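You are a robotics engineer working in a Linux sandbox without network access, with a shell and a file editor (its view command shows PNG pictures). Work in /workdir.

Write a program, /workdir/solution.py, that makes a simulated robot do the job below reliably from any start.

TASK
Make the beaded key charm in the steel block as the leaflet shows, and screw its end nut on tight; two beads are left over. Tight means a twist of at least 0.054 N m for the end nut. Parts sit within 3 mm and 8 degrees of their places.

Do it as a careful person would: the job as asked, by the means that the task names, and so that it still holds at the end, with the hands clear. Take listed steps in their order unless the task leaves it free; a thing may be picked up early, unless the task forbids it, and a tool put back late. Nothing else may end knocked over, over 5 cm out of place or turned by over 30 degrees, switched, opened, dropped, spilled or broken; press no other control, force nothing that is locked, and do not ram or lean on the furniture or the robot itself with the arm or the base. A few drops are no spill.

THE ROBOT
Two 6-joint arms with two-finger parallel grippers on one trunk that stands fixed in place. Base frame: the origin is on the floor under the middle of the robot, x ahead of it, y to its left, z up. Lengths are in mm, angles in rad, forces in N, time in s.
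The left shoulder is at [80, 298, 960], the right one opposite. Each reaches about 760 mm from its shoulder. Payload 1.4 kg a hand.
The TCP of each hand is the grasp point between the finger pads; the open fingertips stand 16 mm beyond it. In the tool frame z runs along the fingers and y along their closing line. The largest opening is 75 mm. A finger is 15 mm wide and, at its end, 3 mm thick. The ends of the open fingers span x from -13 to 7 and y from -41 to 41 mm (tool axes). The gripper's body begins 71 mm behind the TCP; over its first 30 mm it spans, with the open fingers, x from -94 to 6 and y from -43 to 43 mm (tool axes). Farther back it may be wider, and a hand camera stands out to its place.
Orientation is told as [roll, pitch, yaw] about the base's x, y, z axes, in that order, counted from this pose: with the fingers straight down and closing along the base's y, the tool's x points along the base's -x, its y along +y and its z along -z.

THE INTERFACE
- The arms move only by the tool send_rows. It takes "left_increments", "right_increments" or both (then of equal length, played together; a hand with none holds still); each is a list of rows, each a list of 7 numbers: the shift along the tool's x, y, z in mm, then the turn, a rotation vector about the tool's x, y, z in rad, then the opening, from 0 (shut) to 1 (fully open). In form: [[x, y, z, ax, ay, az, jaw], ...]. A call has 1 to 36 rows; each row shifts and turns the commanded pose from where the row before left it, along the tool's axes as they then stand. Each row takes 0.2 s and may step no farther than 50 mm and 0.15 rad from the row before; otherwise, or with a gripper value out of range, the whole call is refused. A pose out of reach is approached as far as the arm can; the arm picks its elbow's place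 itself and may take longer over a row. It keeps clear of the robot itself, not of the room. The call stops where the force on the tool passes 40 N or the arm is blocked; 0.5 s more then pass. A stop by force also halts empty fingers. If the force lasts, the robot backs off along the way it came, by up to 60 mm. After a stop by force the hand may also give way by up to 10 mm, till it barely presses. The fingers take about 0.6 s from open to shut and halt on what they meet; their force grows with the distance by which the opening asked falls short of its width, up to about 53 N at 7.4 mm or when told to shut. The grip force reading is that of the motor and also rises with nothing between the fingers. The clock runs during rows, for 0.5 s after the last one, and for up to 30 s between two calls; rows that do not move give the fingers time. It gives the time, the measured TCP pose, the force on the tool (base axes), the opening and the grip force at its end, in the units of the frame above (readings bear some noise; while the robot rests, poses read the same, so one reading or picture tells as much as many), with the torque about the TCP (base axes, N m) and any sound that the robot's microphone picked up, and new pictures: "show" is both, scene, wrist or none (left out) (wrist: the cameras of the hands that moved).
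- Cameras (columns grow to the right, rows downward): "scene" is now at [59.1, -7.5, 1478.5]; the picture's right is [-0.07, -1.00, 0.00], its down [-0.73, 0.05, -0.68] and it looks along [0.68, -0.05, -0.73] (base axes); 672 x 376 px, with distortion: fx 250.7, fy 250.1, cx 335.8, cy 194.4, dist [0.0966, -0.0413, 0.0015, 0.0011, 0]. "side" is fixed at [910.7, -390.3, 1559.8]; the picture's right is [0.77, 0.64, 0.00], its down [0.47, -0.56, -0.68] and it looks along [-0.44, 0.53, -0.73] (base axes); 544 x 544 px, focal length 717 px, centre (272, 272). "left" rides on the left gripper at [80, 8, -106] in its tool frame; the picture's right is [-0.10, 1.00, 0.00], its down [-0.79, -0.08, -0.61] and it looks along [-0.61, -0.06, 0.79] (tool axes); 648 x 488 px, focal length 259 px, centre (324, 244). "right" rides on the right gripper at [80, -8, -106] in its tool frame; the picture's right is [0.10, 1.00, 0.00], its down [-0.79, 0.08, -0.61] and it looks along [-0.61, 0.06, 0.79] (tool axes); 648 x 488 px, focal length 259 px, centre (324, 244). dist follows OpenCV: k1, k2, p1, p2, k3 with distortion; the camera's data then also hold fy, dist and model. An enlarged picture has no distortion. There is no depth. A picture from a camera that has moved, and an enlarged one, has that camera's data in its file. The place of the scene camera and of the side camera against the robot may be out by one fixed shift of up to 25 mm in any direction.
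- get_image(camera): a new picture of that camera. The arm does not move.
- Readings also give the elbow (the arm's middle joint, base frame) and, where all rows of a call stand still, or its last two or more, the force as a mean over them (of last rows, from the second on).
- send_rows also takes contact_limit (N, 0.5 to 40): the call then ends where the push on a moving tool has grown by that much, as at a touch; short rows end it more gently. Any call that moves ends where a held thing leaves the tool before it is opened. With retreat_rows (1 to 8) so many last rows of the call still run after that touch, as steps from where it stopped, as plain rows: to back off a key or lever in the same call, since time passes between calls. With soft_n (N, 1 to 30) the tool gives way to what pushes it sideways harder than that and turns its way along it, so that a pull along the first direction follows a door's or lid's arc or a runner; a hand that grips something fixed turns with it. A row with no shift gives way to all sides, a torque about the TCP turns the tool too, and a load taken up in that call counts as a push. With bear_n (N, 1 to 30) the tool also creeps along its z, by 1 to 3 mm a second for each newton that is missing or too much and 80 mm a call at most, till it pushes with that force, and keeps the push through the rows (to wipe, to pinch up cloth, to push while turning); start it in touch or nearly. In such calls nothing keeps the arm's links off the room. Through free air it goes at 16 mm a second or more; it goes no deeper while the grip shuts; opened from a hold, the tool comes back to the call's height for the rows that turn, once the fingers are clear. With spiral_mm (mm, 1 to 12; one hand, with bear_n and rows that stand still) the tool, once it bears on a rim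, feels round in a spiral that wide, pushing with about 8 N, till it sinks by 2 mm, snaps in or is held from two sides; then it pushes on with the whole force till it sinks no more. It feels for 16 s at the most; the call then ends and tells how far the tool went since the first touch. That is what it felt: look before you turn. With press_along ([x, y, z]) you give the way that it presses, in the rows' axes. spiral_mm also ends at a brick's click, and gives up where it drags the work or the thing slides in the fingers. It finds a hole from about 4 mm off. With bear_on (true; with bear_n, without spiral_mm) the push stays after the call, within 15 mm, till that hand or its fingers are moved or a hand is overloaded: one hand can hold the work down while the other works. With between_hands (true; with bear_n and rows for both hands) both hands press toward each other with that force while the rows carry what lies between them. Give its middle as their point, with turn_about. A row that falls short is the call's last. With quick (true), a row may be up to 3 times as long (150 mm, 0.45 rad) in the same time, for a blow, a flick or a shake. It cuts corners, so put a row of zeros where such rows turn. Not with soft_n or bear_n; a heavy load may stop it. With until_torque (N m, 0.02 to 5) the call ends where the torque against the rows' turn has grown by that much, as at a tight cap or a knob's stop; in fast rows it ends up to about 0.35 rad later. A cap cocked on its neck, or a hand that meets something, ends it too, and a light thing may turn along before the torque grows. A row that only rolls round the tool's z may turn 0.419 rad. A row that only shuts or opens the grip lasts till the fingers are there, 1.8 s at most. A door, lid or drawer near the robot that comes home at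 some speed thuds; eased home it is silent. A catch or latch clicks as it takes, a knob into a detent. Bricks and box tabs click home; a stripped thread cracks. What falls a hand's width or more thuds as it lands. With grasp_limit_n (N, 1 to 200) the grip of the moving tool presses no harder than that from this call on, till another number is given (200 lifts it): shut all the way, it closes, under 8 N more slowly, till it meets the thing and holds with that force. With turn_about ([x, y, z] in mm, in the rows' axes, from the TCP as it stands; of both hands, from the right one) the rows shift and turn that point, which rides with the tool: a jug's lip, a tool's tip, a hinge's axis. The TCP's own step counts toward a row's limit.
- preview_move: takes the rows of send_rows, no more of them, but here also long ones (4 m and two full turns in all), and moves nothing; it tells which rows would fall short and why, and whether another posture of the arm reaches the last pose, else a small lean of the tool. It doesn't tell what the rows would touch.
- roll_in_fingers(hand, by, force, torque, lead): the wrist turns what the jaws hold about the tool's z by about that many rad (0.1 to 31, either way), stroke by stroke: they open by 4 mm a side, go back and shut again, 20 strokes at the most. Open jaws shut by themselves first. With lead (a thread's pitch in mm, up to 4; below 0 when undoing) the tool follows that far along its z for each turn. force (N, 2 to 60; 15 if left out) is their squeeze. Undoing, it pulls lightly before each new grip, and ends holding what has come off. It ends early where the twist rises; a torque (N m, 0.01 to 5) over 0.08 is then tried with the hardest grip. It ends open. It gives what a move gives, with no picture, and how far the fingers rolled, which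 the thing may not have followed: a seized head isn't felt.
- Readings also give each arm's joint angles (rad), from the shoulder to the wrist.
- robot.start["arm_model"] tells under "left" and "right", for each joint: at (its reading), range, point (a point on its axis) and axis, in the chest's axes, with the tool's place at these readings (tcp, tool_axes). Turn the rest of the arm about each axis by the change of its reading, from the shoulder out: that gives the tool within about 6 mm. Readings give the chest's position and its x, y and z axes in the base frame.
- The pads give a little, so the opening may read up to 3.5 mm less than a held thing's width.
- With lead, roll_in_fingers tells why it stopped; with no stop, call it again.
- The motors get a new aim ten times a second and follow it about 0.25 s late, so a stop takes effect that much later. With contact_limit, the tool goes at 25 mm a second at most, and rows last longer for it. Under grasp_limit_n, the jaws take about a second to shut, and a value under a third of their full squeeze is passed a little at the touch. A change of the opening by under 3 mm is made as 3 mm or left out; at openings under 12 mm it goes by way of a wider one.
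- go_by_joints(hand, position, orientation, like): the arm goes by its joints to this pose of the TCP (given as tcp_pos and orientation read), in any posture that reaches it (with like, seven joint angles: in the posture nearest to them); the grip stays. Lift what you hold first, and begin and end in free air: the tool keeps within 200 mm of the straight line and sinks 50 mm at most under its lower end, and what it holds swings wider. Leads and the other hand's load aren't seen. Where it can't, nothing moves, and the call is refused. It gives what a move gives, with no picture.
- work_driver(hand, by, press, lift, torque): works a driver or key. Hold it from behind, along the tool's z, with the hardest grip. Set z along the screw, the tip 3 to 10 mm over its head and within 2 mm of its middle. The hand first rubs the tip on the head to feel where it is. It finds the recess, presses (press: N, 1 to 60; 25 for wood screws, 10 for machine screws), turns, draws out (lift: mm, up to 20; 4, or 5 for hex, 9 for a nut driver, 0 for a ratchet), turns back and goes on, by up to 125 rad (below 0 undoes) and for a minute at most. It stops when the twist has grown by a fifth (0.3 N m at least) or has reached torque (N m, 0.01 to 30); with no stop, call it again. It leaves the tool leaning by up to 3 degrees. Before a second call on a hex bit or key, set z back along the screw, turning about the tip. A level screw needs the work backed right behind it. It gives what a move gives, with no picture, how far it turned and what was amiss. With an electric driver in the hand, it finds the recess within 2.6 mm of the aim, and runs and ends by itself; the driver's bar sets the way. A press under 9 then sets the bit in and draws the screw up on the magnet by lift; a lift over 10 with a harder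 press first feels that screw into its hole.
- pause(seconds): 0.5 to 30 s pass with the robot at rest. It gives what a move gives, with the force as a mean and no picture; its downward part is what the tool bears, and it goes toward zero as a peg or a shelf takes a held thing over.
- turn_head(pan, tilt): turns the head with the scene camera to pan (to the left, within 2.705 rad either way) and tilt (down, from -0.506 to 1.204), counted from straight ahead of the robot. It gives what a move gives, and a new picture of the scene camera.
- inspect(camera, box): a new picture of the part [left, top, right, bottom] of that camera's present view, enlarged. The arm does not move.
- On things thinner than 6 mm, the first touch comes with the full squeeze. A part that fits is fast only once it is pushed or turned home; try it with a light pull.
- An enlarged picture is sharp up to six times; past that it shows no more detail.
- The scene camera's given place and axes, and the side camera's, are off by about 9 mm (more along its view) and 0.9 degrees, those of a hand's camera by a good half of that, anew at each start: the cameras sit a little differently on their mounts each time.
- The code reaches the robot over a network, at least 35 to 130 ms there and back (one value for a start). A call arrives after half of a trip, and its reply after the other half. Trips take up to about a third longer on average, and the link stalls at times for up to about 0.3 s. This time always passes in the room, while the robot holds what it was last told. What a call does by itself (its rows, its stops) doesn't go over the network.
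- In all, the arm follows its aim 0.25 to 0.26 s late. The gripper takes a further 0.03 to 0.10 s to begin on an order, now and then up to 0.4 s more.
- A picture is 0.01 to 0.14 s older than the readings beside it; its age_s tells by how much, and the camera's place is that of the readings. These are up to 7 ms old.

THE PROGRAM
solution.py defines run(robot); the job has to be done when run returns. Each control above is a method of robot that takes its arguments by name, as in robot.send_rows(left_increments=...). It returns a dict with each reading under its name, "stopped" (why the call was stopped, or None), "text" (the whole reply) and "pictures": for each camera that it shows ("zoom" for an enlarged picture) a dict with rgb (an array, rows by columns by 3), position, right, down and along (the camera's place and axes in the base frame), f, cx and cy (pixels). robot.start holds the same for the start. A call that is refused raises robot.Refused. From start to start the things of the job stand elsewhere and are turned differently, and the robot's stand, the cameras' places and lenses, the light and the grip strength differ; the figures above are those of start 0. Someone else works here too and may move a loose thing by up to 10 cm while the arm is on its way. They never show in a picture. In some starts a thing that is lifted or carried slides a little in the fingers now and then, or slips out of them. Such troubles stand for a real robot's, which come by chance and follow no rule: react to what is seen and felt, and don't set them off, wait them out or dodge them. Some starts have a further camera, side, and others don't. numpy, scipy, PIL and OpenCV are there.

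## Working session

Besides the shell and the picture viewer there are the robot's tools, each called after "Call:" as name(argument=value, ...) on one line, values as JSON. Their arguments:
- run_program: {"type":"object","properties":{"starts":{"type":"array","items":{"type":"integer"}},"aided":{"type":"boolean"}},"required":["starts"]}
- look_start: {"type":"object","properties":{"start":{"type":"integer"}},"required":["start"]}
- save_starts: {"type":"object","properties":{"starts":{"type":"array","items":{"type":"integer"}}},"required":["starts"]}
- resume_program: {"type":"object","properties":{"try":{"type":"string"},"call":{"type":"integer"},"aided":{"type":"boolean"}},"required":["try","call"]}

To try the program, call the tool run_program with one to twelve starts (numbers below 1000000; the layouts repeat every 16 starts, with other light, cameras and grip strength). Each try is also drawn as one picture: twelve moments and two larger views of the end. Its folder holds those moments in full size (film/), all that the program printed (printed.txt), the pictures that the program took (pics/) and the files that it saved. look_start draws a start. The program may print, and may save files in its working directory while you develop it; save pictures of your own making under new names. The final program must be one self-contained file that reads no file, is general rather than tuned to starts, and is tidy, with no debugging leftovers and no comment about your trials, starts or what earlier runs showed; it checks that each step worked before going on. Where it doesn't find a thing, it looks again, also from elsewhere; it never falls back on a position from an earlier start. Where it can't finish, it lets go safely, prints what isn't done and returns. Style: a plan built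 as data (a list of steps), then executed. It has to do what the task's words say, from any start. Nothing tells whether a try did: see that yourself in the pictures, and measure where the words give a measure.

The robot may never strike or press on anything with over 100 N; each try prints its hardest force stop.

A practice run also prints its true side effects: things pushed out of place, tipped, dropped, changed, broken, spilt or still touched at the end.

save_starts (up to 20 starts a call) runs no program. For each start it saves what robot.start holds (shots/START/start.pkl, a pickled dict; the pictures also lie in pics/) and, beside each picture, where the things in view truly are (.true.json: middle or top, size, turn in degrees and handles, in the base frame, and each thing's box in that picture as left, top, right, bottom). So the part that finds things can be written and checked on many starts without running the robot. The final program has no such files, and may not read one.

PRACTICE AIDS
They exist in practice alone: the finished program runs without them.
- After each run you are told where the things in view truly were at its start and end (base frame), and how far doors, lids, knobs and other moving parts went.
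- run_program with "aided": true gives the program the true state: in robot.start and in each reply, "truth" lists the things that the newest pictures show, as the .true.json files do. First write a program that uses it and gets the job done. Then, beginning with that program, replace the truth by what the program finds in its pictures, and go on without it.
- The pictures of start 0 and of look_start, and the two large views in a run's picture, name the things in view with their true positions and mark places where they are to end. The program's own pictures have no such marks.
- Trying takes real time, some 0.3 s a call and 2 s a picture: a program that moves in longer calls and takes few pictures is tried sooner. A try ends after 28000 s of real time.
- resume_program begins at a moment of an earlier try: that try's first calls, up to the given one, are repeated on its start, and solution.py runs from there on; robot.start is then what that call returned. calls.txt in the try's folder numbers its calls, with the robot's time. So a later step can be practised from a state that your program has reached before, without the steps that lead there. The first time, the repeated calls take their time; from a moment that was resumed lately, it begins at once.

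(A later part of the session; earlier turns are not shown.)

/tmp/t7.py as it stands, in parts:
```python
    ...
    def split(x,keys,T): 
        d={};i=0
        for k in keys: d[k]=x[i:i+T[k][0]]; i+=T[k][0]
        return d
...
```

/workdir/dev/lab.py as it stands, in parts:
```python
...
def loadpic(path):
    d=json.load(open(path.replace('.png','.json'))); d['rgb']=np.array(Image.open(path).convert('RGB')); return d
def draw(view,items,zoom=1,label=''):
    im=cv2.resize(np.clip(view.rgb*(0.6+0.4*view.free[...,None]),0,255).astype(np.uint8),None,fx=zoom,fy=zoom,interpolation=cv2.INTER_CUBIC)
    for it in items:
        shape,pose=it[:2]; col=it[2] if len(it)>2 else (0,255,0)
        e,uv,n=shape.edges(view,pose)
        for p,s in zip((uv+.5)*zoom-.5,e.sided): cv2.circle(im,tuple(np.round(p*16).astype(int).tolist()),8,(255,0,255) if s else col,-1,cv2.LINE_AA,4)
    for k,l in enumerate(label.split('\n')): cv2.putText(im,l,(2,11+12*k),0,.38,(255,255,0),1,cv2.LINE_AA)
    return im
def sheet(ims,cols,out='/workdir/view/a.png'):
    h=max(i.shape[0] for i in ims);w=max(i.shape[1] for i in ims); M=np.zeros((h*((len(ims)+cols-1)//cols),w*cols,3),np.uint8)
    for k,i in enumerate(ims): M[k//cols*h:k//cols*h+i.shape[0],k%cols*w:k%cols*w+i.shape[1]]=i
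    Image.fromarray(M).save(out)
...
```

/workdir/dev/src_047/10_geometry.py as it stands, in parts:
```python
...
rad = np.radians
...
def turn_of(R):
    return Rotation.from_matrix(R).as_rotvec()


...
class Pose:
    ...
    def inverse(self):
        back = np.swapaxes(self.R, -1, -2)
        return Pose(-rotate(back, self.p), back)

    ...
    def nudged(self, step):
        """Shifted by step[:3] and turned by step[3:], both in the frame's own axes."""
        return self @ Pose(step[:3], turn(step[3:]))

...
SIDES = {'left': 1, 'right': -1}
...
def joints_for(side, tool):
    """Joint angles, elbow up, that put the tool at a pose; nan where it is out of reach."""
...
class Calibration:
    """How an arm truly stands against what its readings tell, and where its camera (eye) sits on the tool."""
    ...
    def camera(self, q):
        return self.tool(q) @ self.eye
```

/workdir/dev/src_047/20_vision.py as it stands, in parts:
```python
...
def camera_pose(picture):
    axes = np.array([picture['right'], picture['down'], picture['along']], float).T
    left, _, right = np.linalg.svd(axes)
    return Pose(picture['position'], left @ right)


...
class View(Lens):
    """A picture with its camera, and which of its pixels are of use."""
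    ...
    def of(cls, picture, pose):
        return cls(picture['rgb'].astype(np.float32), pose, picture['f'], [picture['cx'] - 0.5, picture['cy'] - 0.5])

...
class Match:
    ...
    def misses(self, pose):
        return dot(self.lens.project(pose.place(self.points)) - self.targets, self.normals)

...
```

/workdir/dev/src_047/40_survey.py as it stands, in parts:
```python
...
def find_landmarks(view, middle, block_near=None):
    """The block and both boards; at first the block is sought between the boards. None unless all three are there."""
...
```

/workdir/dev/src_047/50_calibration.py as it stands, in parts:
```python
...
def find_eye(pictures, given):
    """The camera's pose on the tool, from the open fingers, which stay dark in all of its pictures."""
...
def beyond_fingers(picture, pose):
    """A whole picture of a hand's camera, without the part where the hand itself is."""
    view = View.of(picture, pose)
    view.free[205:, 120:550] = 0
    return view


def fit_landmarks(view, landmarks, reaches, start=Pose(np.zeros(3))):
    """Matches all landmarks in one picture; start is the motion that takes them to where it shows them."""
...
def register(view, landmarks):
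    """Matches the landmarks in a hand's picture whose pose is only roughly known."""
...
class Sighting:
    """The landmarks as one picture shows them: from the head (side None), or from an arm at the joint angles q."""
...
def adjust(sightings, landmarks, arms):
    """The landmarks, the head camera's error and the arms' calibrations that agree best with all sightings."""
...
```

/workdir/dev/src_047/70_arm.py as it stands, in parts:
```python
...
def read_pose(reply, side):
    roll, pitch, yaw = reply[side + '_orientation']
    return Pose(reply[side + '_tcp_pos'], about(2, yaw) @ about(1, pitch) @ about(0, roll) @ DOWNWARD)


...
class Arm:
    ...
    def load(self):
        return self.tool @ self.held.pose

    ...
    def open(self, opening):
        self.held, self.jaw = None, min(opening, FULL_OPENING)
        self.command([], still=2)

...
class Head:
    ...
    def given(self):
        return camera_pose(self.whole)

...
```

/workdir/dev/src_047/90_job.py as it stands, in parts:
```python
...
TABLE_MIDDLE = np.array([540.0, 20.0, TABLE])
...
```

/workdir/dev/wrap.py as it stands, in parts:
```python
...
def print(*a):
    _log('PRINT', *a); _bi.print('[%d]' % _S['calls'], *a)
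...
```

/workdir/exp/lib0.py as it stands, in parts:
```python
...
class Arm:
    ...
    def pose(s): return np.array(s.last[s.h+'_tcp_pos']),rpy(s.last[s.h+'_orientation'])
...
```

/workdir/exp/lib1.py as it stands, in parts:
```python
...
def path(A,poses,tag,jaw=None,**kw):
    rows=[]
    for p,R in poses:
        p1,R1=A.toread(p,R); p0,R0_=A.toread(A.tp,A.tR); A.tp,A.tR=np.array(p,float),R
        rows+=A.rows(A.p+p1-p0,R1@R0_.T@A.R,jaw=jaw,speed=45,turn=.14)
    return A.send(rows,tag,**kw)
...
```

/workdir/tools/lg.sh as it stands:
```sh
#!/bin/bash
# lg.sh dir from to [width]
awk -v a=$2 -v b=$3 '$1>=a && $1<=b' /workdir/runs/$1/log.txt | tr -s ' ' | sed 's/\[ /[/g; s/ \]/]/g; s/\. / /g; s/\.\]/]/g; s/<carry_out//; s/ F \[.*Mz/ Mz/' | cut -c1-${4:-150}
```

```bash
cd /workdir && tools/lg.sh 048_start542 0 200 210 | grep -v "^[0-9 ]* [lr] \|MEM\|CHECKPOINT"
```

```text
 0 0 STEP measure the robot against the block and the boards cpu 0
 24 50 block [555.4 23 740] leaflet [705.3 42.7 740] [0.5 -0.6 0.3 7.1 -1.8 0.8] [0.1 0.8 -0.3 -3.7 1.6 -2]
 24 50 STEP find the parts cpu 9
 31 50 obs fitted q [68] shift [-0.8 0.2 -0.9] z [2.2 0.5 100]
 31 50 obs fitted q [66] shift [-1.3 0.3 -0.9] z [-0.2 0.1 100]
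 31 50 obs fitted q [46] shift [-0.3 1.8 0.2] z [-2.4 5 99.8]
 31 50 obs fitted q [42] shift [1.6 -3.1 -0] z [-1.8 1.6 100]
 31 50 obs fitted q [41] shift [-1.4 3.6 -1.6] z [-21.4 -11.4 97]
 31 50 obs fitted q [86] shift [-2.2 -0.9 1.9] z [-0.4 -0 100]
 31 50 obs fitted q [38] shift [-0.7 1 0.5] z [-75.8 -40.8 50.9]
 31 50 obs fitted q [26] shift [0.7 1.2 0.7] z [18.7 98.1 -4.2]
 31 50 obs fitted q [41] shift [-5.6 3.3 -4.7] z [-3.4 -5.8 99.8]
 31 50 obs fitted q [23] shift [-0.7 2.2 0.2] z [97.7 21.2 -0.8]
 31 50 obs fitted q [35] shift [-1.1 2.1 0.1] z [-0.8 3.9 99.9]
 31 50 obs fitted q [22] shift [1.6 4.9 -0.3] z [98.8 -13.1 8.2]
 31 50 obs fitted q [42] shift [-0.4 -1.4 0.1] z [0.4 -5.6 99.8]
 31 50 obs fitted q [63] shift [-0.1 0.4 -0.7] z [-30.6 -95.2 -0.8]
 31 50 obs fitted q [79] shift [-1.7 -1.2 1.5] z [-0.8 -0.1 100]
 31 50 obs fitted q [24] shift [-0.8 -5.6 -2.9] z [-5.4 91.2 40.8]
 31 50 obs fitted q [19] shift [-0.7 -5.6 -0.1] z [1.7 -99.8 5.6]
 31 50 obs fitted q [28] shift [-5 -0.7 -3.6] z [80.9 0.1 58.7]
 31 50 obs fitted q [60] shift [0.5 0.6 -0.8] z [2.8 -0.7 100]
 31 50 obs fitted q [63] shift [-3.7 -1.6 -1.6] z [-0.2 -0.6 100]
 31 50 obs fitted q [47] shift [1.1 -0.8 0.5] z [1.2 0.3 100]
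 31 50 obs fitted q [46] shift [1.1 3.1 1.5] z [-22.8 -8.3 97]
 31 50 obs fitted q [63] shift [5.2 2.7 4.4] z [0.2 0.5 100]
 31 50 obs fitted q [26] shift [5 2.8 5.1] z [29.8 15.6 94.2]
 31 50 obs fitted q [45] shift [-0.7 -0.6 -0.6] z [-6.7 1.3 99.8]
 31 50 obs fitted q [43] shift [-3.9 1.5 -3.5] z [-36.6 16.5 91.6]
 31 50 obs fitted q [46] shift [-3.8 -1.2 -3.2] z [-38.5 -18.3 90.5]
 31 50 obs fitted q [34] shift [-1.2 1.3 -1.2] z [-11 18 97.8]
 31 50 obs fitted q [44] shift [1.1 -1.5 0.7] z [48.8 55.8 -67.1]
 31 50 obs fitted q [44] shift [0.5 1 1.2] z [69.8 -8.9 -71]
 31 50 obs fitted q [33] shift [0.3 -0.9 0.6] z [-10.2 19.5 97.6]
 31 50 obs fitted q [24] shift [3.3 4.1 4.2] z [-54.5 23 80.6]
 31 50 obs fitted q [32] shift [-0.8 5.3 -1.1] z [4.8 99.9 -1.9]
 31 50 obs fitted q [20] shift [3.2 5.8 0.5] z [-86.4 -25.4 43.4]
 31 50 obs fitted q [22] shift [1.5 0.5 1] z [-88.2 -2 -47]
 31 50 obs fitted q [71] shift [-1.5 0 -0.3] z [-2.6 1.7 100]
 31 50 obs fitted q [64] shift [-0.5 -0.1 0.2] z [1.9 1.3 100]
 31 50 obs fitted q [28] shift [-0.8 1.4 -1.3] z [-2.5 -7.1 99.7]
 31 50 obs fitted q [30] shift [1.2 -2.3 -0.2] z [-11.2 14.5 98.3]
 31 50 survey [('charm', 589, -116, 762, 0), ('brass', 515, -204, 751, 0), ('birch', 461, 188, 755, 0), ('teal ', 498, -55, 750, 90), ('white', 507, 161, 751, 0), ('red b', 560, 319, 748, 0), ('walnu', 483, 262
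 31 50 STEP stand the bar in the block cpu 18
 31 50 grip right charm bar cost 2.0 yl 60 52 hold [38.1 -0 39.2] [-79.3 0 -60.9] open 17 cpu 0.2
 31 50 grip right charm bar cost 2.0 yl 60 52 hold [38.1 -0 39.2] [-79.3 0 -60.9] open 17 cpu 0.2
 33 71 obs examine q [73] shift [2.1 1 -1.4] z [-7.1 -1.6 99.7]
 33 71 colour charm bar [-0.7 2.9 -4.5] misfit 0.4
 33 71 part charm bar [590.1 -115.9 761.7] tilt 4 TRUE [6.4 -4.3 -0.1] tilt 3 yaw -95.0
 33 71 grip right charm bar cost 2.2 yl 63 55 hold [38.1 -0 39.2] [-79.3 0 -60.9] open 17 cpu 0.2
 35 75 obs examine q [71 75] shift [0.7 0.4 -0.8] [2.6 -2.6 0.7] z [-4.8 -0.2 99.9]
 35 75 colour charm bar [-2.6 5.8 -0.4] misfit 0.9
 35 75 part charm bar [593.9 -116.2 760.5] tilt 3 TRUE [1.4 -4.7 1.1] tilt 3 yaw -95.0
 35 75 grip right charm bar cost 2.1 yl 63 54 hold [38.1 -0 39.2] [-79.3 0 -60.9] open 17 cpu 0.2
 46 88 obs find_slide q [65] shift [-0.5 -2.2 25.1] z [1.3 0.7 100]
 46 88 slide -1.1005944296028536 TRUE [3.6 -5.2 -0.2] tilt 1 yaw -90.0
 50 94 obs find_held q [67 51] shift [-1 -3 0.2] [-6.4 -1.6 -0] z [1.1 1.8 100]
 50 94 obs find_target q [80] shift [2 -0 0.1] z [1.7 -2.1 100]
 50 94 obs find_target q [80] shift [0.7 -1 1.2] z [-1.4 0 100]
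 50 94 heights [768.9 768.8]
 50 94 hold [37.9 -0.4 34.9] [-80.4 0.4 -59.5] target [1.6 -1.3 0.8] load [-2.6 -0.5 27.8] yaw -0.7 apart 79
 64 110 obs in_place q [75] shift [1.5 -2.9 0.5] z [0.3 0 100]
 64 110 colour charm bar [-2.9 2.6 -39.4] misfit 1.3
 64 110 STEP thread the brass spacer bead cpu 22
 64 110 grip right brass spacer bead cost 3.0 yl 93 45 hold [4.6 -0 14.6] [-70.7 0 -70.7] open 29 cpu 0.4
 64 110 grip right brass spacer bead cost 3.0 yl 93 45 hold [4.6 -0 14.6] [-70.7 0 -70.7] open 29 cpu 0.4
 66 114 obs examine q [73] shift [2.2 -1.3 1.8] z [0.2 0.3 100]
 66 114 colour brass spacer bead [17.3 -53.5 -32.8] misfit 0.2
 66 114 part brass spacer bead [517.6 -203.9 751.3] tilt 0 TRUE [3.4 -4.1 -0.3] tilt 0 yaw -95.0
 66 114 grip right brass spacer bead cost 2.6 yl 91 45 hold [3.9 -0 13.9] [-70.7 0 -70.7] open 29 cpu 0.2
 68 116 obs examine q [72 74] shift [-0.4 -1.1 1.6] [0.4 -2.5 0.3] z [0.5 -0.1 100]
 68 116 colour brass spacer bead [20.4 -58.3 -56.9] misfit 1.0
 68 116 part brass spacer bead [517.9 -204.7 750.5] tilt 0 TRUE [3.1 -3.3 0.5] tilt 0 yaw -95.0
 68 116 grip right brass spacer bead cost 3.1 yl 93 45 hold [4.6 -0 14.6] [-70.7 0 -70.7] open 29 cpu 0.1
 81 138 obs find_held q [57 54] shift [-0.8 -1.6 0.9] [-0.4 1 -0.4] z [-0.6 -1 100]
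 81 138 obs find_target q [65] shift [0.4 0.5 -0.6] z [0.2 0.1 100]
 81 138 obs find_target q [59] shift [0.2 -2.2 -0.1] z [0.8 0.2 100]
 81 138 heights [882.7 882.7]
 81 138 hold [3 -0.2 12.8] [-70.5 -0.6 -70.9] target [1 -0.9 114.7] load [1.6 -1.3 26.7] yaw -130.0 apart 138
 86 141 obs find_held q [58 52] shift [-0.4 -1 0.2] [0.3 0.8 -1.2] z [0.7 -1 100]
 86 141 obs find_target q [66] shift [0.7 1.1 -1.7] z [0.3 0.1 100]
 86 141 obs find_target q [59] shift [0.2 -1.9 0.2] z [0.9 0.3 100]
 86 141 heights [882.5 882.5]
 86 141 hold [3 -0.2 12.8] [-70.6 -0.8 -70.8] target [0.8 -0.4 114.5] load [1 -1.1 13] yaw -130.1 apart 140
 94 147 obs find_held q [54 43] shift [-0.3 -0.9 0.2] [0.6 1.2 -0.4] z [0.1 -0.7 100]
 94 147 obs find_target q [67] shift [0.3 1.5 -2.7] z [0.3 -0 100]
 94 147 obs find_target q [66] shift [-0.3 -1.6 -1.1] z [1 0 100]
 94 147 heights [880 881.7]
 94 147 hold [2.9 -0.2 12.9] [-70.4 -0.6 -71] target [0.9 0.2 112.9] load [0.4 -0.4 -3.7] yaw -130.1 apart 143
 94 147 on_rod True
 103 155 obs in_place q [57] shift [0.9 -1.5 0.8] z [0 -0.3 100]
 103 155 colour brass spacer bead [17.3 -45.2 -54.2] misfit 0.9
 103 155 STEP thread the round birch bead cpu 25
 105 159 obs examine q [85] shift [-2.6 1 1.7] z [-0.8 0.5 100]
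 105 159 colour round birch bead [17.7 -28.3 -59.5] misfit 1.3
 105 159 part round birch bead [460.5 188.7 755.3] tilt 0 TRUE [8.5 -5.7 -0.3] tilt 0 yaw 18.0
 105 159 obs study q [85] shift [-1.6 0.6 1.5] z [0.7 -0.7 -100]
 105 159 grip left round birch bead cost 1.6 yl -4 45 hold [1.1 -0 11.1] [70.7 -0 70.7] open 34 cpu 0.2
 107 161 obs examine q [88] shift [-0.3 1.8 1.7] z [0.8 -0.9 -100]
 107 161 colour round birch bead [16.6 -24.7 -58] misfit 1.2
 107 161 part round birch bead [461.4 189.5 755.3] tilt 180 TRUE [7.6 -6.5 -0.3] tilt 0 yaw 18.0
 107 161 grip left round birch bead cost 1.7 yl -6 45 hold [1.1 -0 11.1] [70.7 -0 70.7] open 34 cpu 0.2
 109 164 obs examine q [88 79] shift [-1.2 0.9 1.6] [-3.3 -1.3 1.6] z [0.4 -0.6 -100]
 109 164 colour round birch bead [18.8 -26.2 -66] misfit 1.5
 109 164 part round birch bead [461.5 187.6 754.9] tilt 180 TRUE [7.5 -4.6 0.1] tilt 0 yaw 18.0
 109 164 grip left round birch bead cost 1.9 yl -8 45 hold [2.1 -0 12.1] [70.7 -0 70.7] open 34 cpu 0.2
 121 184 obs find_held q [68 57] shift [-0.5 2.1 -0.1] [0.7 1.7 -0.8] z [-2.4 -0 100]
 121 184 obs find_target q [53] shift [0.6 -1.6 -0.2] z [0.5 0.1 100]
 121 184 obs find_target q [70] shift [0.2 0.8 0.3] z [0.3 -0.1 100]
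 121 184 heights [881.5 881.9]
 121 184 hold [5.2 0.3 11.3] [-71.1 0 -70.4] target [-0.8 -2.2 113.7] load [3.5 3.3 29.2] yaw -90.0 apart 139
 124 186 obs find_held q [68 55] shift [-0.1 1.2 0.2] [1.2 1.4 -0.3] z [-1 -2.6 100]
 124 186 obs find_target q [55] shift [0.5 -1 0.3] z [0.9 -0.1 100]
 124 186 obs find_target q [71] shift [0.3 2 0.1] z [0.3 -0.3 100]
 124 186 heights [881.4 881.5]
 124 186 hold [5.3 0.3 11] [-71.1 0 -70.3] target [-0.7 -1.3 113.5] load [-0.9 -0.7 19.4] yaw -90.0 apart 138
 131 191 obs find_held q [65 45] shift [0.1 0.7 0.1] [0.6 -0.3 -0.3] z [-0.7 -1.8 100]
 131 191 obs find_target q [62] shift [1.8 -1.9 -1] z [0.3 -0.4 100]
 131 191 obs find_target q [79] shift [0.6 1.2 -2.8] z [-0.7 -1.9 100]
 131 191 heights [881 878.7]
 131 191 hold [5.3 0.3 11.1] [-71.1 -0 -70.3] target [-1 -0.7 111.9] load [-0.5 -1 -0.4] yaw -89.9 apart 142
 131 191 on_rod True
 141 200 obs in_place q [53] shift [-0.9 2.5 2.1] z [0.6 -2 100]
 141 200 colour round birch bead [17.8 -25.5 -37.7] misfit 0.7
 141 200 STEP thread the teal faceted bead cpu 27
 141 200 END cpu 27
```

```bash
cd /workdir && head -50 runs/047_start542/calls.txt | cut -c1-200; ls runs/047_start542/pics | head -70; cat runs/047_start542/pics/$(ls runs/047_start542/pics | grep json | sed -n 14p)
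```

```text
1 1.6 s send_rows
2 3.9 s send_rows
3 5.1 s turn_head
4 5.3 s inspect
5 5.9 s inspect
6 6.1 s inspect
7 6.2 s inspect
8 6.4 s inspect
9 6.5 s inspect
10 6.7 s inspect
11 9.9 s send_rows
12 12.2 s send_rows
13 14.7 s send_rows
14 17.5 s send_rows
15 19.6 s send_rows
16 22.1 s send_rows
17 27.1 s send_rows
18 30.0 s send_rows
19 32.3 s send_rows
20 34.6 s send_rows
21 37.2 s send_rows
22 40.1 s send_rows
23 42.8 s send_rows
24 45.9 s send_rows
25 52.0 s inspect
26 52.9 s inspect
27 53.0 s inspect
28 53.2 s inspect
29 53.3 s inspect
30 53.5 s inspect
31 53.6 s inspect
32 66.0 s send_rows
33 66.2 s inspect
34 69.1 s send_rows
35 69.2 s inspect
36 71.0 s send_rows
37 71.8 s send_rows
38 72.7 s send_rows
39 73.5 s send_rows
40 74.5 s send_rows
41 76.3 s send_rows
42 77.5 s send_rows
43 78.8 s send_rows
44 80.7 s send_rows
45 80.8 s inspect
46 82.6 s send_rows
47 86.5 s send_rows
48 86.6 s inspect
49 86.8 s inspect
50 88.7 s send_rows
000_left.json
000_left.png
000_right.json
000_right.png
000_scene.json
000_scene.png
000_side.json
000_side.png
003_scene.json
003_scene.png
004_zoom.json
004_zoom.png
005_zoom.json
005_zoom.png
006_zoom.json
006_zoom.png
007_zoom.json
007_zoom.png
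008_zoom.json
008_zoom.png
009_zoom.json
009_zoom.png
010_zoom.json
010_zoom.png
011_left.json
011_left.png
012_left.json
012_left.png
014_left.json
014_left.png
015_left.json
015_left.png
017_left.json
017_left.png
018_left.json
018_left.png
021_right.json
021_right.png
022_right.json
022_right.png
024_right.json
024_right.png
025_right.json
025_right.png
026_right.json
026_right.png
028_right.json
028_right.png
031_zoom.json
031_zoom.png
033_zoom.json
033_zoom.png
034_zoom.json
034_zoom.png
035_zoom.json
035_zoom.png
036_zoom.json
036_zoom.png
037_zoom.json
037_zoom.png
038_zoom.json
038_zoom.png
041_zoom.json
041_zoom.png
043_zoom.json
043_zoom.png
055_zoom.json
055_zoom.png
059_zoom.json
059_zoom.png
{"position": [251.2, 142.5, 997.4], "right": [0.5848, 0.7636, 0.2737], "down": [0.1599, -0.4393, 0.884], "along": [0.7953, -0.4732, -0.379], "f": 258.9, "cx": 324.0, "cy": 244.0, "age_s": 0.022}
```

```bash
cd /workdir && cat src/70_arm.py; cat tools/pic.py
```

```text
# ---------------------------------------------------------------------------------- moving an arm

MOST_ROWS = 36
ROW_SHIFT, ROW_TURN = 38.0, 0.13
JOINT_LAG = np.array([2.0, 5.8, 3.3, 4.0, 4.4, 3.3]) / 1000


def read_pose(reply, side):
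    roll, pitch, yaw = reply[side + '_orientation']
    return Pose(reply[side + '_tcp_pos'], about(2, yaw) @ about(1, pitch) @ about(0, roll) @ DOWNWARD)


def zoom_box(whole, uv, least):
    """The box of a camera's picture, of the same shape as the whole, that takes in these pixels."""
    size = np.array(whole['rgb'].shape[1::-1], float)
    share = np.clip(((uv.max(0) - uv.min(0)) / size).max(), least / size[0], 1)
    corner = np.clip((uv.max(0) + uv.min(0) - share * size) / 2, 0, (1 - share) * size)
    return [int(v) for v in np.r_[corner, corner + share * size]]


def around(point, radius):
    return point + radius * np.r_[EYE, -EYE]


class Arm:
    """One arm with its hand and camera. Poses are true ones, unless they are called read or sent."""

    def __init__(self, robot, side, room):
        self.robot, self.side, self.room = robot, side, room
        self.other = self.held = None
        self.failures = []
        self.whole = robot.start['pictures'][side]
        self.calibration = Calibration(side, read_pose(robot.start, side).inverse() @ camera_pose(self.whole))
        self.grey = None
        self.jaw = robot.start[side + '_opening']
        self.note(robot.start)
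        self.anchor()

    def note(self, reply):
        self.read = read_pose(reply, self.side)
        self.q = joints_for(self.side, self.read)
        self.opening, self.squeeze = reply[self.side + '_opening'], reply[self.side + '_finger_force']

    def anchor(self):
        """Takes the arm to be commanded to where it is."""
        self.sent, self.target = self.read, self.tool

    @property
    def tool(self):
        return self.calibration.tool(self.q)

    @property
    def camera(self):
        return self.calibration.camera(self.q)

    @property
    def load(self):
        return self.tool @ self.held.pose

    def grips(self, kind):
        return self.squeeze > 2.5 and self.opening > 0.25 * kind.thinnest

    def check_grip(self):
        """Fingers that have lost their squeeze close on the part again if it is still between them."""
        if self.held and not self.grips(self.held.kind):
            self.note(self.robot.pause(seconds=1.5))
            if not self.grips(self.held.kind):
                name, self.held = self.held.kind.name, None
                raise Trouble(f'the {name} has slipped from the fingers')

    def command(self, path, pace=1.0, still=1, **options):
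        """Runs through a list of joint angles, leading each joint by as much as friction holds it back."""
        rows = []
        for before, q in zip([self.q, *path], path):
            start, end = self.sent, tool_at(self.side, q + JOINT_LAG * np.clip((q - before) / 0.003, -1, 1))
            count = int(max(norm(end.p - start.p) / ROW_SHIFT, norm(turn_of(start.R.T @ end.R)) / ROW_TURN) / pace) + 1
            for k in range(1, count + 1):
                pose = start.toward(end, k / count)
                step, self.sent = self.sent.inverse() @ pose, pose
                rows.append([*step.p, *turn_of(step.R)])
            self.target = self.calibration.tool(q)
        rows = [[*map(float, row), float(np.clip(self.jaw / FULL_OPENING, 0, 1))] for row in rows + [[0] * 6] * still]
        for first in range(0, len(rows), MOST_ROWS):
            try:
                reply = self.robot.send_rows(**{self.side + '_increments': rows[first:first + MOST_ROWS]}, **options)
            except self.robot.Refused:
                self.anchor()
                raise
            self.note(reply)
            stopped = reply['stopped'] or 'out of reach' in reply['text'] and 'it fell short'
            if stopped:
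                self.anchor()
            self.check_grip()
            if reply['stopped'] and 'until_torque' in options:
                break
            if stopped:
                raise Trouble(f'the {self.side} arm did not get there: {stopped}')
        return reply

    def reach(self, pose):
        """The joint angles for a pose that the arm is to go to."""
        q = self.calibration.joints(pose)
        if joint_room(q, -1.04) < -0.02:
            raise Trouble(f'the {self.side} arm cannot reach there')
        return q

    def move(self, *poses, **options):
        """Moves straight from pose to pose."""
        path = [self.reach(pose) for pose in poses]
        if self.distance_to_other(np.array(path), self.opening, self.held).min() < 12:
            self.other.park()
        return self.command(path, **options)

    def shift(self, by, **options):
        """Moves straight by so much, or as far that way as the arm can."""
        poses = self.target.moved(np.linspace(1, 0.1, 19)[:, None] * by)
        poses = poses[joint_room(self.calibration.joints(poses), -1.0) > 0]
        if len(poses):
            self.move(poses[0], **options)

    def steer(self, way=np.zeros(3)):
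        """Makes up, in the coming commands, for a share of the tool's present lag, except along the way."""
        lag = self.target.p - self.tool.p
        self.sent = Pose(self.sent.p - 0.3 * (lag - way * dot(lag, way)),
                         turn(0.3 * turn_of(self.tool.R @ self.target.R.T)) @ self.sent.R)

    def settle(self, goal, within):
        """Moves straight to a pose in free air, and again if the tool comes to rest too far from it."""
        for _ in range(4):
            self.move(goal, still=0)
            self.steer()
            if norm(goal.p - self.tool.p) < within and norm(turn_of(goal.R @ self.tool.R.T)) < 0.015:
                break

    def creep(self, goal, way, step, guided=0.0, press=6.5):
        """Goes along the way to the goal in short steps, steered by the readings but for the last guided mm.

        Gives the distance that is left, if something holds the tool back by press mm.
        """
        for _ in range(40):
            left, lag = dot(goal.p - self.tool.p, way), dot(self.target.p - self.tool.p, way)
            if left < 0.8 or lag > press:
                break
            self.move(goal.moved(way * (lag - left + min(step, left))), still=0)
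            if dot(goal.p - self.tool.p, way) > guided:
                self.steer(way)
        return left

    def ease(self, way):
        """Stops pressing along the way."""
        lag = dot(self.target.p - self.tool.p, way)
        if lag > 3:
            self.move(self.target.moved(-lag * way), still=0)

    def circle(self, radius, twist):
        """Rubs the held part round its place in two circles, turning it to and fro by twist degrees."""
        middle, angles = self.target, np.linspace(0, 4 * np.pi, 17)
        turned = middle.turned(about(2, rad(twist) * np.sin(1.5 * angles)), self.load.p)
        self.move(*turned.moved(radius * about(2, angles)[..., 0]), middle)

    def open(self, opening):
        self.held, self.jaw = None, min(opening, FULL_OPENING)
        self.command([], still=2)

    def release(self):
        """Opens the fingers and draws them back."""
        self.open(self.opening + 16)
        self.shift(10 * UP - 45 * self.target.z)

    def close(self, force):
        self.jaw = 0.0
        self.command([], still=2, grasp_limit_n=force)

    # ------------------------------------------------------------------ keeping clear

    def balls(self, q, opening, held=None):
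        """The forearm, the hand and what it holds as balls, at these joint angles: centres and radii."""
        local = hand_balls(round(opening))
        local = local if held is None else np.concatenate([local, held.balls()])
        (_, elbow, wrist, flange), _ = arm_chain(self.side, q + self.calibration.offsets)
        links = np.stack([elbow + share * (wrist - elbow) for share in (0, 0.25, 0.5, 0.75, 1)] + [flange], -2)
        return (np.concatenate([self.calibration.tool(q).place(local[:, :3]), links], -2),
                np.r_[local[:, 3], np.full(6, LINK_RADIUS)])

    def clearance(self, q, prisms, opening, held=None):
        centres, radii = self.balls(q, opening, held)
        return (gaps(centres, prisms) - radii).min(-1)

    def distance_to_other(self, q, opening, held=None):
        centres, radii = self.balls(q, opening, held)
        theirs, their_radii = self.other.balls(self.other.q, self.other.opening, self.other.held)
        apart = cdist(centres.reshape(-1, 3), theirs) - their_radii
        return (apart.min(1).reshape(centres.shape[:-1]) - radii).min(-1)

    def back_off(self):
        """Frees a hand that is close to something: it lifts what it holds, clear of the rod, or else draws back."""
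        room = self.room
        clearance = self.clearance(self.q, room.ground() + room.obstacles(), self.opening, self.held)
        if self.held and not self.held.caught and clearance < 12 + self.held.kind.slack:
            to_tip = room.seat.at(ROD * UP) - self.load.p
            threaded = max(to_tip[2], 0) if room.stack and norm(to_tip[:2]) < 15 else 0
            self.shift(UP * (25 + threaded + self.held.kind.slack), pace=0.4)
        elif clearance < 12:
            self.release()

    def leg(self, start, end):
        """Joint angles from start to end, about a row apart."""
        a, b = tool_at(self.side, start), tool_at(self.side, end)
        size = max(np.abs(end - start).max() / 0.11, norm(b.p - a.p) / 30, norm(turn_of(a.R.T @ b.R)) / 0.11)
        return start + np.linspace(0, 1, int(size) + 2)[1:, None] * (end - start)

    def route(self, end):
        """A path of joint angles to end that keeps clear of everything: straight, or by way of raised poses."""
        prisms, opening = self.room.ground() + self.room.obstacles(), max(self.opening, self.jaw)
        berth = 12 if self.other.held else 45

        def room_at(q):
            return np.minimum(self.clearance(q, prisms, opening, self.held),
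                              self.distance_to_other(q, opening, self.held) - berth)

        def detours(q):
            tool = self.calibration.tool(q)
            up, back = grid((35, 70, 120, 180), (0, 60, 130))
            outward = unit((tool.p - arm_base(self.side)) * [1, 1, 0])
            raised = self.calibration.joints(tool.moved(up[:, None] * UP - back[:, None] * outward))
            return [q] + list(raised[joint_room(raised) > 0.03])

        ends = [(tool_at(self.side, q).p, room_at(q)) for q in (self.q, end)]
        if ends[1][1] < 0:
            return None

        @lru_cache(None)
        def clear(start, stop):
            path = self.leg(np.array(start), np.array(stop))
            path = np.concatenate([path, (path + np.r_[[start], path[:-1]]) / 2])
            tips = tool_at(self.side, path).p
            needed = np.min([room - 1.5 + 0.15 * np.maximum(norm(tips - p) - 35, 0) for p, room in ends], 0)
            return bool((room_at(path) >= np.minimum(needed, 16)).all())

        ready = self.calibration.joints(Pose([290, 300 * SIDES[self.side], 1010], hand(0.0, 0.4)))
        routes = [[self.q, a, *via, b, end] for a in detours(self.q) for b in detours(end) for via in ([], [ready])]
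        for stops in sorted(routes, key=lambda stops: np.abs(np.diff(stops, axis=0)).max(1).sum()):
            legs = [(a, b) for a, b in zip(stops, stops[1:]) if a is not b]
            if all(clear(tuple(a), tuple(b)) for a, b in legs):
                return np.concatenate([self.leg(a, b) for a, b in legs])
        return None

    def travel(self, goal, jaw=None, **options):
        """Takes the tool to a pose through free air; the other arm makes way if it has to."""
        end = self.reach(goal)
        self.jaw = self.jaw if jaw is None else jaw
        path = self.route(end)
        if path is None and not self.other.held and not self.other.parked:
            self.other.park()
            path = self.route(end)
        if path is None:
            raise Trouble(f'the {self.side} arm finds no free way')
        reply = self.command(path, **options)
        self.steer()
        return reply

    @property
    def parking(self):
        """Out of the head camera's way; a hand that holds something stays over the table."""
        room, sign = self.room, SIDES[self.side]
        x, z = (room.block.p[0] - 110, 880 + self.held.kind.slack) if self.held else (235, 1000)
        y = min(440, sign * room.block.p[1] + CLEAR_WIDTH - 110) if room.landmarks else 350
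        return Pose([x, sign * y, z], DOWNWARD)

    @property
    def parked(self):
        return norm(self.tool.p - self.parking.p) < 40

    def park(self):
        if not self.parked:
            path = self.route(self.calibration.joints(self.parking))
            if path is None:
                raise Trouble(f'the {self.side} arm finds no free way back')
            self.command(path)

    # ------------------------------------------------------------------ looking

    def faces(self, point):
        """Whether a point is near, and in the part of the picture beyond the fingertips."""
        u, v, depth = self.camera.local(point)
        return 0 < depth < 330 and abs(u / depth) < 0.7 and -0.8 < v / depth < -0.15

    def sees_colour(self, kind, seen):
        """Whether the last view, one of this hand, shows the colour of that kind of part."""
        colour = colour_at(seen.views[-1], seen.poses.p[-1], self.grey)
        least = min(colour_misfit(other, colour) for other in CHARM + LEFT_OVER)
        return kind is BAR or colour_misfit(kind, colour) < min(least, 3) + 2

    def photo(self, points):
        """An enlarged picture of these points, without the hand's own fingers."""
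        uv = View.of(self.whole, self.camera).project(points)
        picture = self.robot.inspect(camera=self.side, box=zoom_box(self.whole, uv, 108))['pictures']['zoom']
        fingers = [self.tool.place(solid) for side in (1, -1) for solid in finger_solids(self.opening, side)]
        return View.of(picture, self.camera).without(fingers, 0.5)


class Head:
    """The head and its camera; error is how that camera truly sits against its given pose."""

    def __init__(self, robot):
        self.robot, self.error = robot, np.zeros(6)
        self.whole = self.aimed = None

    def aim(self, pan, tilt):
        if self.aimed != (pan, tilt):
            self.aimed, self.whole = (pan, tilt), self.robot.turn_head(pan=pan, tilt=tilt)['pictures']['scene']

    @property
    def given(self):
        return camera_pose(self.whole)

    def photo(self, point, width):
        """An enlarged picture round a point; width is that of the view over its distance."""
        whole, pose = self.whole, self.given.nudged(self.error)
        flat = pose.local(point)[:2] / pose.local(point)[2]
        flat = flat * np.polyval([whole['dist'][1], whole['dist'][0], 1], dot(flat, flat))
        part = zoom_box(whole, whole['f'] * flat[None] + [whole['cx'], whole['cy']], width * whole['f'])
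        return View.of(self.robot.inspect(camera='scene', box=part)['pictures']['zoom'], pose)
import sys,glob,cv2,numpy as np
# pic.py cols width RUN:call,call  -> view/a.png (pictures that inspect calls gave)
cols,w=int(sys.argv[1]),int(sys.argv[2]); ims=[]
for a in sys.argv[3:]:
    run,calls=a.split(':'); ins=[int(l.split()[0]) for l in open(f'/workdir/runs/{run}/calls.txt') if 'inspect' in l]
    files=sorted(glob.glob(f'/workdir/runs/{run}/pics/*_zoom.png'),key=lambda f:int(f.split('/')[-1].split('_')[0]))
    for c in map(int,calls.split(',')):
        im=cv2.imread(files[ins.index(c)]); im=cv2.resize(im,(w,w*3//4),interpolation=cv2.INTER_AREA); cv2.putText(im,f'{run[-7:]} {c}',(3,14),0,.5,(0,255,255),1); ims.append(im)
while len(ims)%cols: ims.append(0*ims[0])
cv2.imwrite('/workdir/view/a.png',np.vstack([np.hstack(ims[i:i+cols]) for i in range(0,len(ims),cols)]))
```

Call:
save_starts(starts=[542])

```text
shots/542: start.pkl, pics/000_scene.true.json, pics/000_right.true.json, pics/000_left.true.json, pics/000_side.true.json
```

```bash
cd /workdir && cat > dev/recal.py <<'EOF'
exec(open('dev/lab.py').read())
def recal(run,start,verbose=True):
    S0=pickle.load(open(f'shots/{start}/start.pkl','rb'))
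    eyes={s:read_pose(S0,s).inverse()@camera_pose(S0['pictures'][s]) for s in SIDES}
    files=sorted(glob.glob(f'runs/{run}/pics/*.png'),key=lambda f:int(os.path.basename(f).split('_')[0]))
    files=[f for f in files if not os.path.basename(f).startswith('000')]
    hp=[loadpic(f) for f in files if 'zoom' in f][:7]; given=camera_pose(loadpic([f for f in files if 'scene' in f][0]))
    v=View.of(hp[0],given); found=find_landmarks(v,TABLE_MIDDLE,None)
    fh=[Sighting(None,None,given,[e for *_,e in found])]
    lm,head,*_=adjust(fh,[l[:2] for l in found],{})
    fh+=[Sighting(None,None,given,fit_landmarks(View.of(p,given.nudged(head)),lm,(5,3,2))[0]) for p in hp[1:]]
    lm,head,*_=adjust(fh,lm,{})
    print('head only',lm[0][1].p,head[:3],np.degrees(head[3:]))
    shots=[]
    for s in SIDES:
        for f in [f for f in files if s in f][:6]:
            p=loadpic(f); shots.append((s,joints_for(s,camera_pose(p)@eyes[s].inverse()),p))
    fitted={s:Calibration(s,find_eye([p for side,_,p in shots if side==s],eyes[s])) for s in SIDES}
    for s in SIDES: d=eyes[s].inverse()@fitted[s].eye; print(s,'eye',d.p,np.degrees(turn_of(d.R)))
    for matcher in (register, lambda view, landmarks: fit_landmarks(view, landmarks, (4, 2.5, 1.5))):
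        M=[matcher(beyond_fingers(p, fitted[side].camera(q)), lm) for side,q,p in shots]
        hands=[Sighting(side,q,None,m[0]) for (side,q,p),m in zip(shots,M)]
        lm,head,fitted,ag=adjust(hands+fh,lm,fitted)
        print('support',np.array([m[1].sum() for m in M]).round(),'\nagree',ag.round(1))
    print(lm[0][1].p)
    for s in SIDES: e=fitted[s].errors; print(s,np.degrees(e[:6]),e[6:9],np.degrees(e[9:11]),e[11:14],np.degrees(e[14:]))
    return lm,head,fitted,shots
if __name__=='__main__':
    A=recal('047_start542',542); B=recal('048_start542',542)
    pickle.dump(None,open('/tmp/x','wb'))
    ims=[draw(beyond_fingers(p,A[2][s].camera(q)),A[0],1,s) for s,q,p in A[3]]
    sheet([cv2.resize(i[:260],None,fx=.7,fy=.7,interpolation=cv2.INTER_AREA) for i in ims],3)
EOF
sleep 5; python dev/recal.py
```

```text
head only [552.08  21.99 740.  ] [-1.73  7.8   9.14] [ 1.53  0.62 -0.44]
left eye [-2.56 -5.22 -7.23] [-0.03 -0.02 -0.14]
right eye [ -0.29   0.4  -12.46] [-0.01 -0.06 -0.09]
support [1018.  595. 1003. 1086.  823.  705. 1094. 1125.  986.  726. 1066.  840.] 
agree [ 2.8 12.3 21.  17.1  7.8  5.2 21.5 23.  20.3 11.9 22.5 17.2 23.9  5.  11.1  5.3  6.2  8.9  5.2]
support [ 431.  599. 1001. 1093.  755.  432. 1098. 1123.  987.  726. 1073.  840.] 
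agree [ 2.8 10.6 19.7 16.8  9.2  6.5 21.6 22.9 20.3 12.  22.5 17.2 23.9  5.  11.1  5.3  6.2  8.9  5.2]
[557.66  24.89 740.  ]
left [-0.47  0.08 -0.05  6.89  0.55  1.46] [16.44  5.38 -0.15] [-0.42  0.63] [ 0.01 -0.19  1.51] [ 0.68  0.14 -0.03]
right [ 0.33  0.88 -0.35 -3.76  1.66 -2.09] [-17.14  -1.7    2.94] [ 0.08 -0.44] [-0.41 -2.76 -1.43] [0.33 0.11 0.14]
head only [552.14  22.25 740.  ] [-1.69  7.72  9.01] [ 1.52  0.6  -0.43]
left eye [-2.56 -5.09 -7.2 ] [-0.03 -0.02 -0.13]
right eye [ -0.29   0.39 -12.44] [-0.01 -0.06 -0.1 ]
support [1024.  591.  999.  693.  839.  663.  863. 1119.  981.  734. 1065.  856.] 
agree [21.7 12.4 18.1 14.1  3.5 14.  18.7 23.  20.2 12.4 22.5 17.9 24.   5.  11.3  5.1  6.4  8.9  5.1]
support [1028.  594.  995.  694.  462.  668. 1096. 1119.  984.  735. 1070.  858.] 
agree [21.7 12.4 18.  14.3  8.9 13.6 21.7 23.  20.2 12.4 22.6 18.  24.   5.  11.3  5.1  6.4  8.9  5.1]
[555.39  22.93 740.  ]
left [ 0.54 -0.45  0.05  7.44 -1.8   0.77] [ 20.83   4.96 -11.65] [ 0.14 -0.31] [-2.11  1.46 -2.83] [ 0.38 -0.14 -0.07]
right [ 0.07  0.96 -0.23 -3.9   1.64 -2.12] [-20.7   -1.55   4.33] [ 0.13 -0.44] [ 0.15 -2.58 -1.45] [0.32 0.13 0.14]
```

View /workdir/view/a.png

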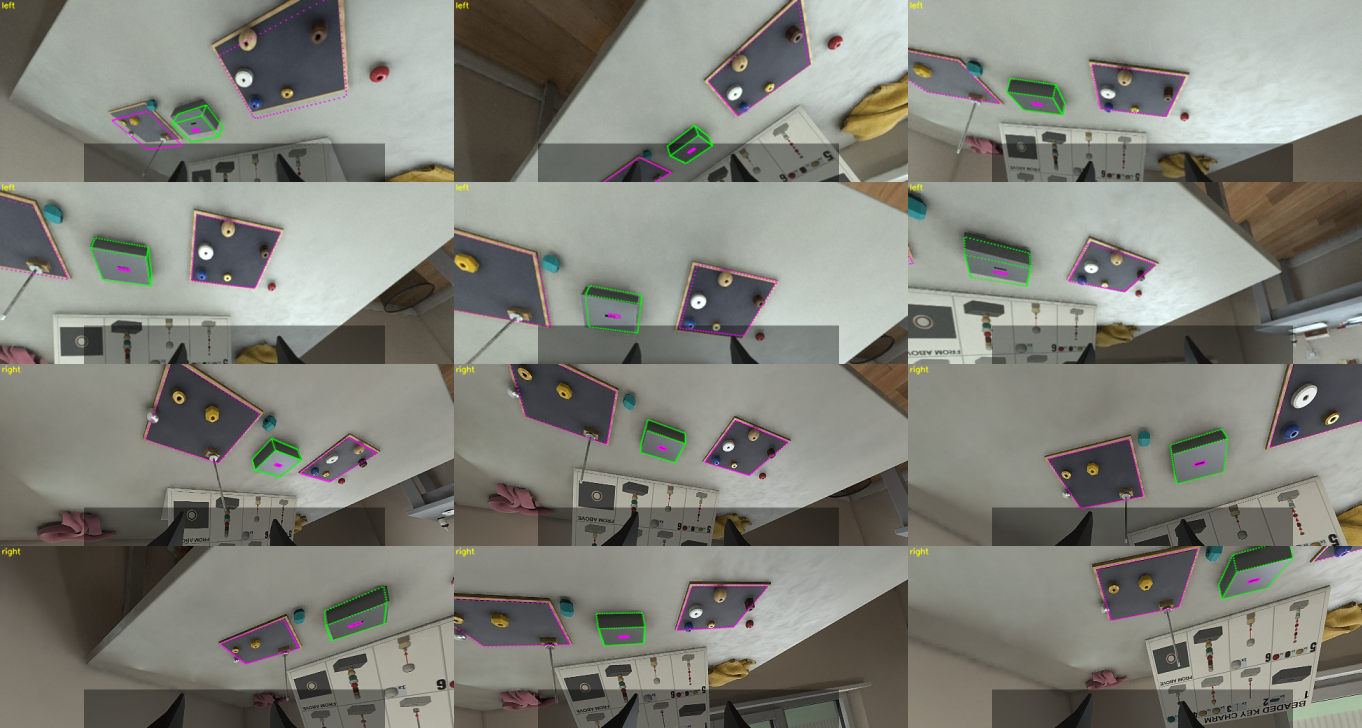

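```bash
cd /workdir && cat > dev/recal2.py <<'EOF'
__name__='x'
exec(open('dev/recal.py').read())
from scipy.optimize import least_squares
for run in ('047_start542','048_start542'):
    lm,head,fitted,shots=recal(run,542)
    cams=[]
    for s,q,p in shots:
        view=beyond_fingers(p,fitted[s].camera(q)); M,sup=register(view,lm)
        def res(x): return np.concatenate([m.misses(view.pose@view.pose.nudged(x).inverse()@pose)*np.sqrt(m.weight) for m,(_,pose) in zip(M,lm)])
        r=least_squares(res,np.zeros(6),loss='cauchy',x_scale=[1,1,1,.003,.003,.003]); cams.append(view.pose.nudged(r.x))
        print(s,'age',p['age_s'],'q',q,'sup %.0f'%sup.sum(),'rms %.2f'%np.sqrt(np.median(r.fun**2)),'off',r.x[:3],np.degrees(r.x[3:]))
    for side in SIDES:
        idx=[k for k,s in enumerate(shots) if s[0]==side]
        def res(x):
            c=Calibration(side,fitted[side].eye,x*Calibration.SPREAD); out=[x]
            for k in idx:
                d=c.camera(shots[k][1]).inverse()@cams[k]; out+=[d.p/1.5,turn_of(d.R)/rad(.3)]
            return np.concatenate(out)
        r=least_squares(res,np.zeros(17)); e=r.x*Calibration.SPREAD
        print(side,np.degrees(e[:6]),e[6:9],np.degrees(e[9:11]),e[11:14],np.degrees(e[14:])); print(r.fun[17:].reshape(-1,6)*[1.5,1.5,1.5,.3,.3,.3])
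EOF
python dev/recal2.py | grep -v "^support\|^agree\|eye\|head only"
```

```text
[557.66  24.89 740.  ]
left [-0.47  0.08 -0.05  6.89  0.55  1.46] [16.44  5.38 -0.15] [-0.42  0.63] [ 0.01 -0.19  1.51] [ 0.68  0.14 -0.03]
right [ 0.33  0.88 -0.35 -3.76  1.66 -2.09] [-17.14  -1.7    2.94] [ 0.08 -0.44] [-0.41 -2.76 -1.43] [0.33 0.11 0.14]
left age 0.021 q [-0.11  0.37  0.01 -0.84 -0.37 -0.22] sup 1020 rms 0.30 off [ 6.16  0.07 -0.83] [-2.   -0.24 -0.15]
left age 0.022 q [-0.76  0.1   0.34 -0.94  0.3   0.06] sup 600 rms 0.00 off [ 3.14 -3.22  4.69] [-0.17 -0.39 -0.05]
left age 0.047 q [-0.4  -0.35  0.85 -1.29  0.27  0.52] sup 1002 rms 0.32 off [ 1.17 -3.27  2.22] [-0.28 -0.43 -0.1 ]
left age 0.048 q [-0.48  0.32 -0.22 -0.48  0.37  0.76] sup 1093 rms 0.24 off [1.91 1.57 2.45] [ 0.34  0.01 -0.55]
left age 0.049 q [-0.48  0.82 -0.74 -0.23  0.19  0.81] sup 848 rms 0.19 off [5.27 0.94 4.5 ] [ 0.77  0.05 -0.56]
left age 0.05 q [-0.95  0.28  0.12 -0.33  0.78  1.69] sup 708 rms 0.17 off [-9.33  7.37  4.45] [ 1.35  1.44 -0.88]
right age 0.023 q [ 0.11  0.37  0.   -0.82  0.37  0.22] sup 1097 rms 0.23 off [ 1.51 -1.72 -0.85] [-0.34 -0.35 -0.13]
right age 0.034 q [ 0.72  0.36 -0.26 -0.6  -0.18 -0.33] sup 1124 rms 0.20 off [ 0.08 -0.86 -0.66] [-0.14  0.05  0.04]
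right age 0.026 q [ 0.49  0.81 -0.76 -0.23 -0.2  -0.82] sup 987 rms 0.10 off [-0.25 -0.81 -0.05] [-0.11  0.07  0.02]
right age 0.027 q [ 0.95  0.28  0.14 -0.36 -0.78 -1.67] sup 728 rms 0.12 off [-1.46  1.31  2.62] [ 0.29 -0.23  0.31]
right age 0.027 q [ 0.94  0.22  0.32 -1.27 -0.41 -0.67] sup 1073 rms 0.21 off [ 0.02  0.54 -0.06] [ 0.07  0.03 -0.08]
right age 0.028 q [ 0.34 -0.19  0.74 -1.34 -0.24 -0.48] sup 841 rms 0.14 off [ 0.31 -1.27 -0.15] [-0.12  0.01  0.06]
left [ 1.12 -0.11 -0.83  7.12 -0.77  0.28] [16.4   3.2  -6.94] [-0.58  0.38] [ 1.02 -1.34  1.18] [0.22 0.2  0.03]
[[ 0.26  1.22 -0.16 -0.39 -0.13 -0.34]
 [ 0.41 -1.75  0.98  0.32 -0.49  0.41]
 [ 1.39 -2.48 -1.2   0.05 -0.45  0.2 ]
 [-0.25 -0.14 -1.08 -0.02  0.09  0.22]
 [ 1.92 -3.82  0.62  0.35  0.52  0.43]
 [-4.24  6.46  0.97 -0.21  0.34 -0.96]]
right [ 0.22 -0.02 -0.06 -3.59  1.71 -2.05] [-17.69  -2.43   1.39] [ 0.01 -0.13] [-0.63 -0.83  0.67] [0.42 0.07 0.08]
[[-0.51 -0.49  0.16 -0.16 -0.26  0.05]
 [ 0.16  0.14  0.35  0.01  0.05 -0.07]
 [ 0.34 -0.89 -0.09 -0.05  0.04 -0.06]
 [-0.73  0.9   0.28  0.06 -0.15  0.22]
 [ 0.02  0.18 -0.21  0.14  0.09 -0.27]
 [ 0.4   0.17 -0.18  0.03  0.07  0.07]]
[555.39  22.93 740.  ]
left [ 0.54 -0.45  0.05  7.44 -1.8   0.77] [ 20.83   4.96 -11.65] [ 0.14 -0.31] [-2.11  1.46 -2.83] [ 0.38 -0.14 -0.07]
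right [ 0.07  0.96 -0.23 -3.9   1.64 -2.12] [-20.7   -1.55   4.33] [ 0.13 -0.44] [ 0.15 -2.58 -1.45] [0.32 0.13 0.14]
left age 0.047 q [-0.11  0.37  0.02 -0.84 -0.38 -0.22] sup 1029 rms 0.36 off [-1.14 -1.22 -0.74] [-0.31  0.22  0.15]
left age 0.025 q [-0.76  0.1   0.34 -0.94  0.3   0.06] sup 593 rms 0.00 off [-1.38  0.16  0.24] [0.16 0.03 0.32]
left age 0.036 q [-0.4  -0.35  0.85 -1.28  0.28  0.53] sup 998 rms 0.32 off [-2.55 -0.47 -0.54] [-0.06  0.03  0.18]
left age 0.047 q [-0.96  0.28  0.14 -0.34  0.77  1.69] sup 695 rms 0.19 off [-2.52  1.93  0.81] [0.3  0.32 0.01]
left age 0.025 q [-0.48  0.8  -0.73 -0.24  0.19  0.81] sup 838 rms 0.14 off [ 0.81 -7.79  1.04] [0.82 0.42 0.86]
left age 0.043 q [-0.46  0.44 -0.38 -0.33 -0.02 -1.64] sup 669 rms 0.13 off [ 0.24 -0.14  1.02] [ 0.03 -0.15  0.2 ]
right age 0.049 q [ 0.11  0.37  0.   -0.82  0.37  0.22] sup 1099 rms 0.24 off [ 1.66 -1.88 -0.9 ] [-0.37 -0.35 -0.17]
right age 0.051 q [ 0.72  0.36 -0.26 -0.6  -0.18 -0.33] sup 1121 rms 0.20 off [ 0.16 -1.38 -0.62] [-0.2   0.04  0.03]
right age 0.052 q [ 0.49  0.82 -0.77 -0.22 -0.2  -0.82] sup 983 rms 0.11 off [-0.54 -0.89 -0.18] [-0.13  0.12  0.03]
right age 0.029 q [ 0.95  0.27  0.15 -0.36 -0.78 -1.67] sup 737 rms 0.13 off [-1.47  1.67  2.61] [ 0.31 -0.27  0.27]
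right age 0.03 q [ 0.94  0.22  0.32 -1.27 -0.41 -0.67] sup 1072 rms 0.24 off [0.07 0.05 0.17] [ 0.02 -0.01 -0.1 ]
right age 0.041 q [ 0.34 -0.19  0.74 -1.34 -0.23 -0.47] sup 858 rms 0.14 off [-0.28 -1.65 -0.02] [-0.17  0.09  0.11]
left [ 0.81  0.2  -0.43  7.04 -1.66  0.37] [15.32  3.77 -4.57] [0.1  0.03] [-0.35  1.07  2.33] [ 0.16 -0.08 -0.04]
[[ 0.54  1.36 -1.05 -0.42  0.   -0.17]
 [ 0.62 -0.17 -0.12 -0.   -0.08  0.12]
 [-0.55 -1.71 -0.24 -0.19 -0.23 -0.2 ]
 [-1.89  2.26  1.93  0.02  0.21 -0.37]
 [ 1.07 -3.76  0.54  0.64  0.31  0.58]
 [ 0.62  1.57 -0.34 -0.04 -0.2  -0.  ]]
right [-0.05 -0.04 -0.08 -3.55  1.74 -2.05] [-21.41  -2.2    1.26] [ 0.05 -0.14] [-0.48 -0.72  0.63] [0.44 0.07 0.08]
[[-0.43 -0.5  -0.03 -0.11 -0.27  0.04]
 [ 0.3  -0.12  0.53 -0.    0.03 -0.08]
 [ 0.36 -0.84 -0.2  -0.05  0.07 -0.06]
 [-0.55  1.41  0.18  0.07 -0.16  0.18]
 [ 0.14 -0.1  -0.09  0.11  0.03 -0.28]
 [-0.09  0.13 -0.12  0.03  0.13  0.13]]
```

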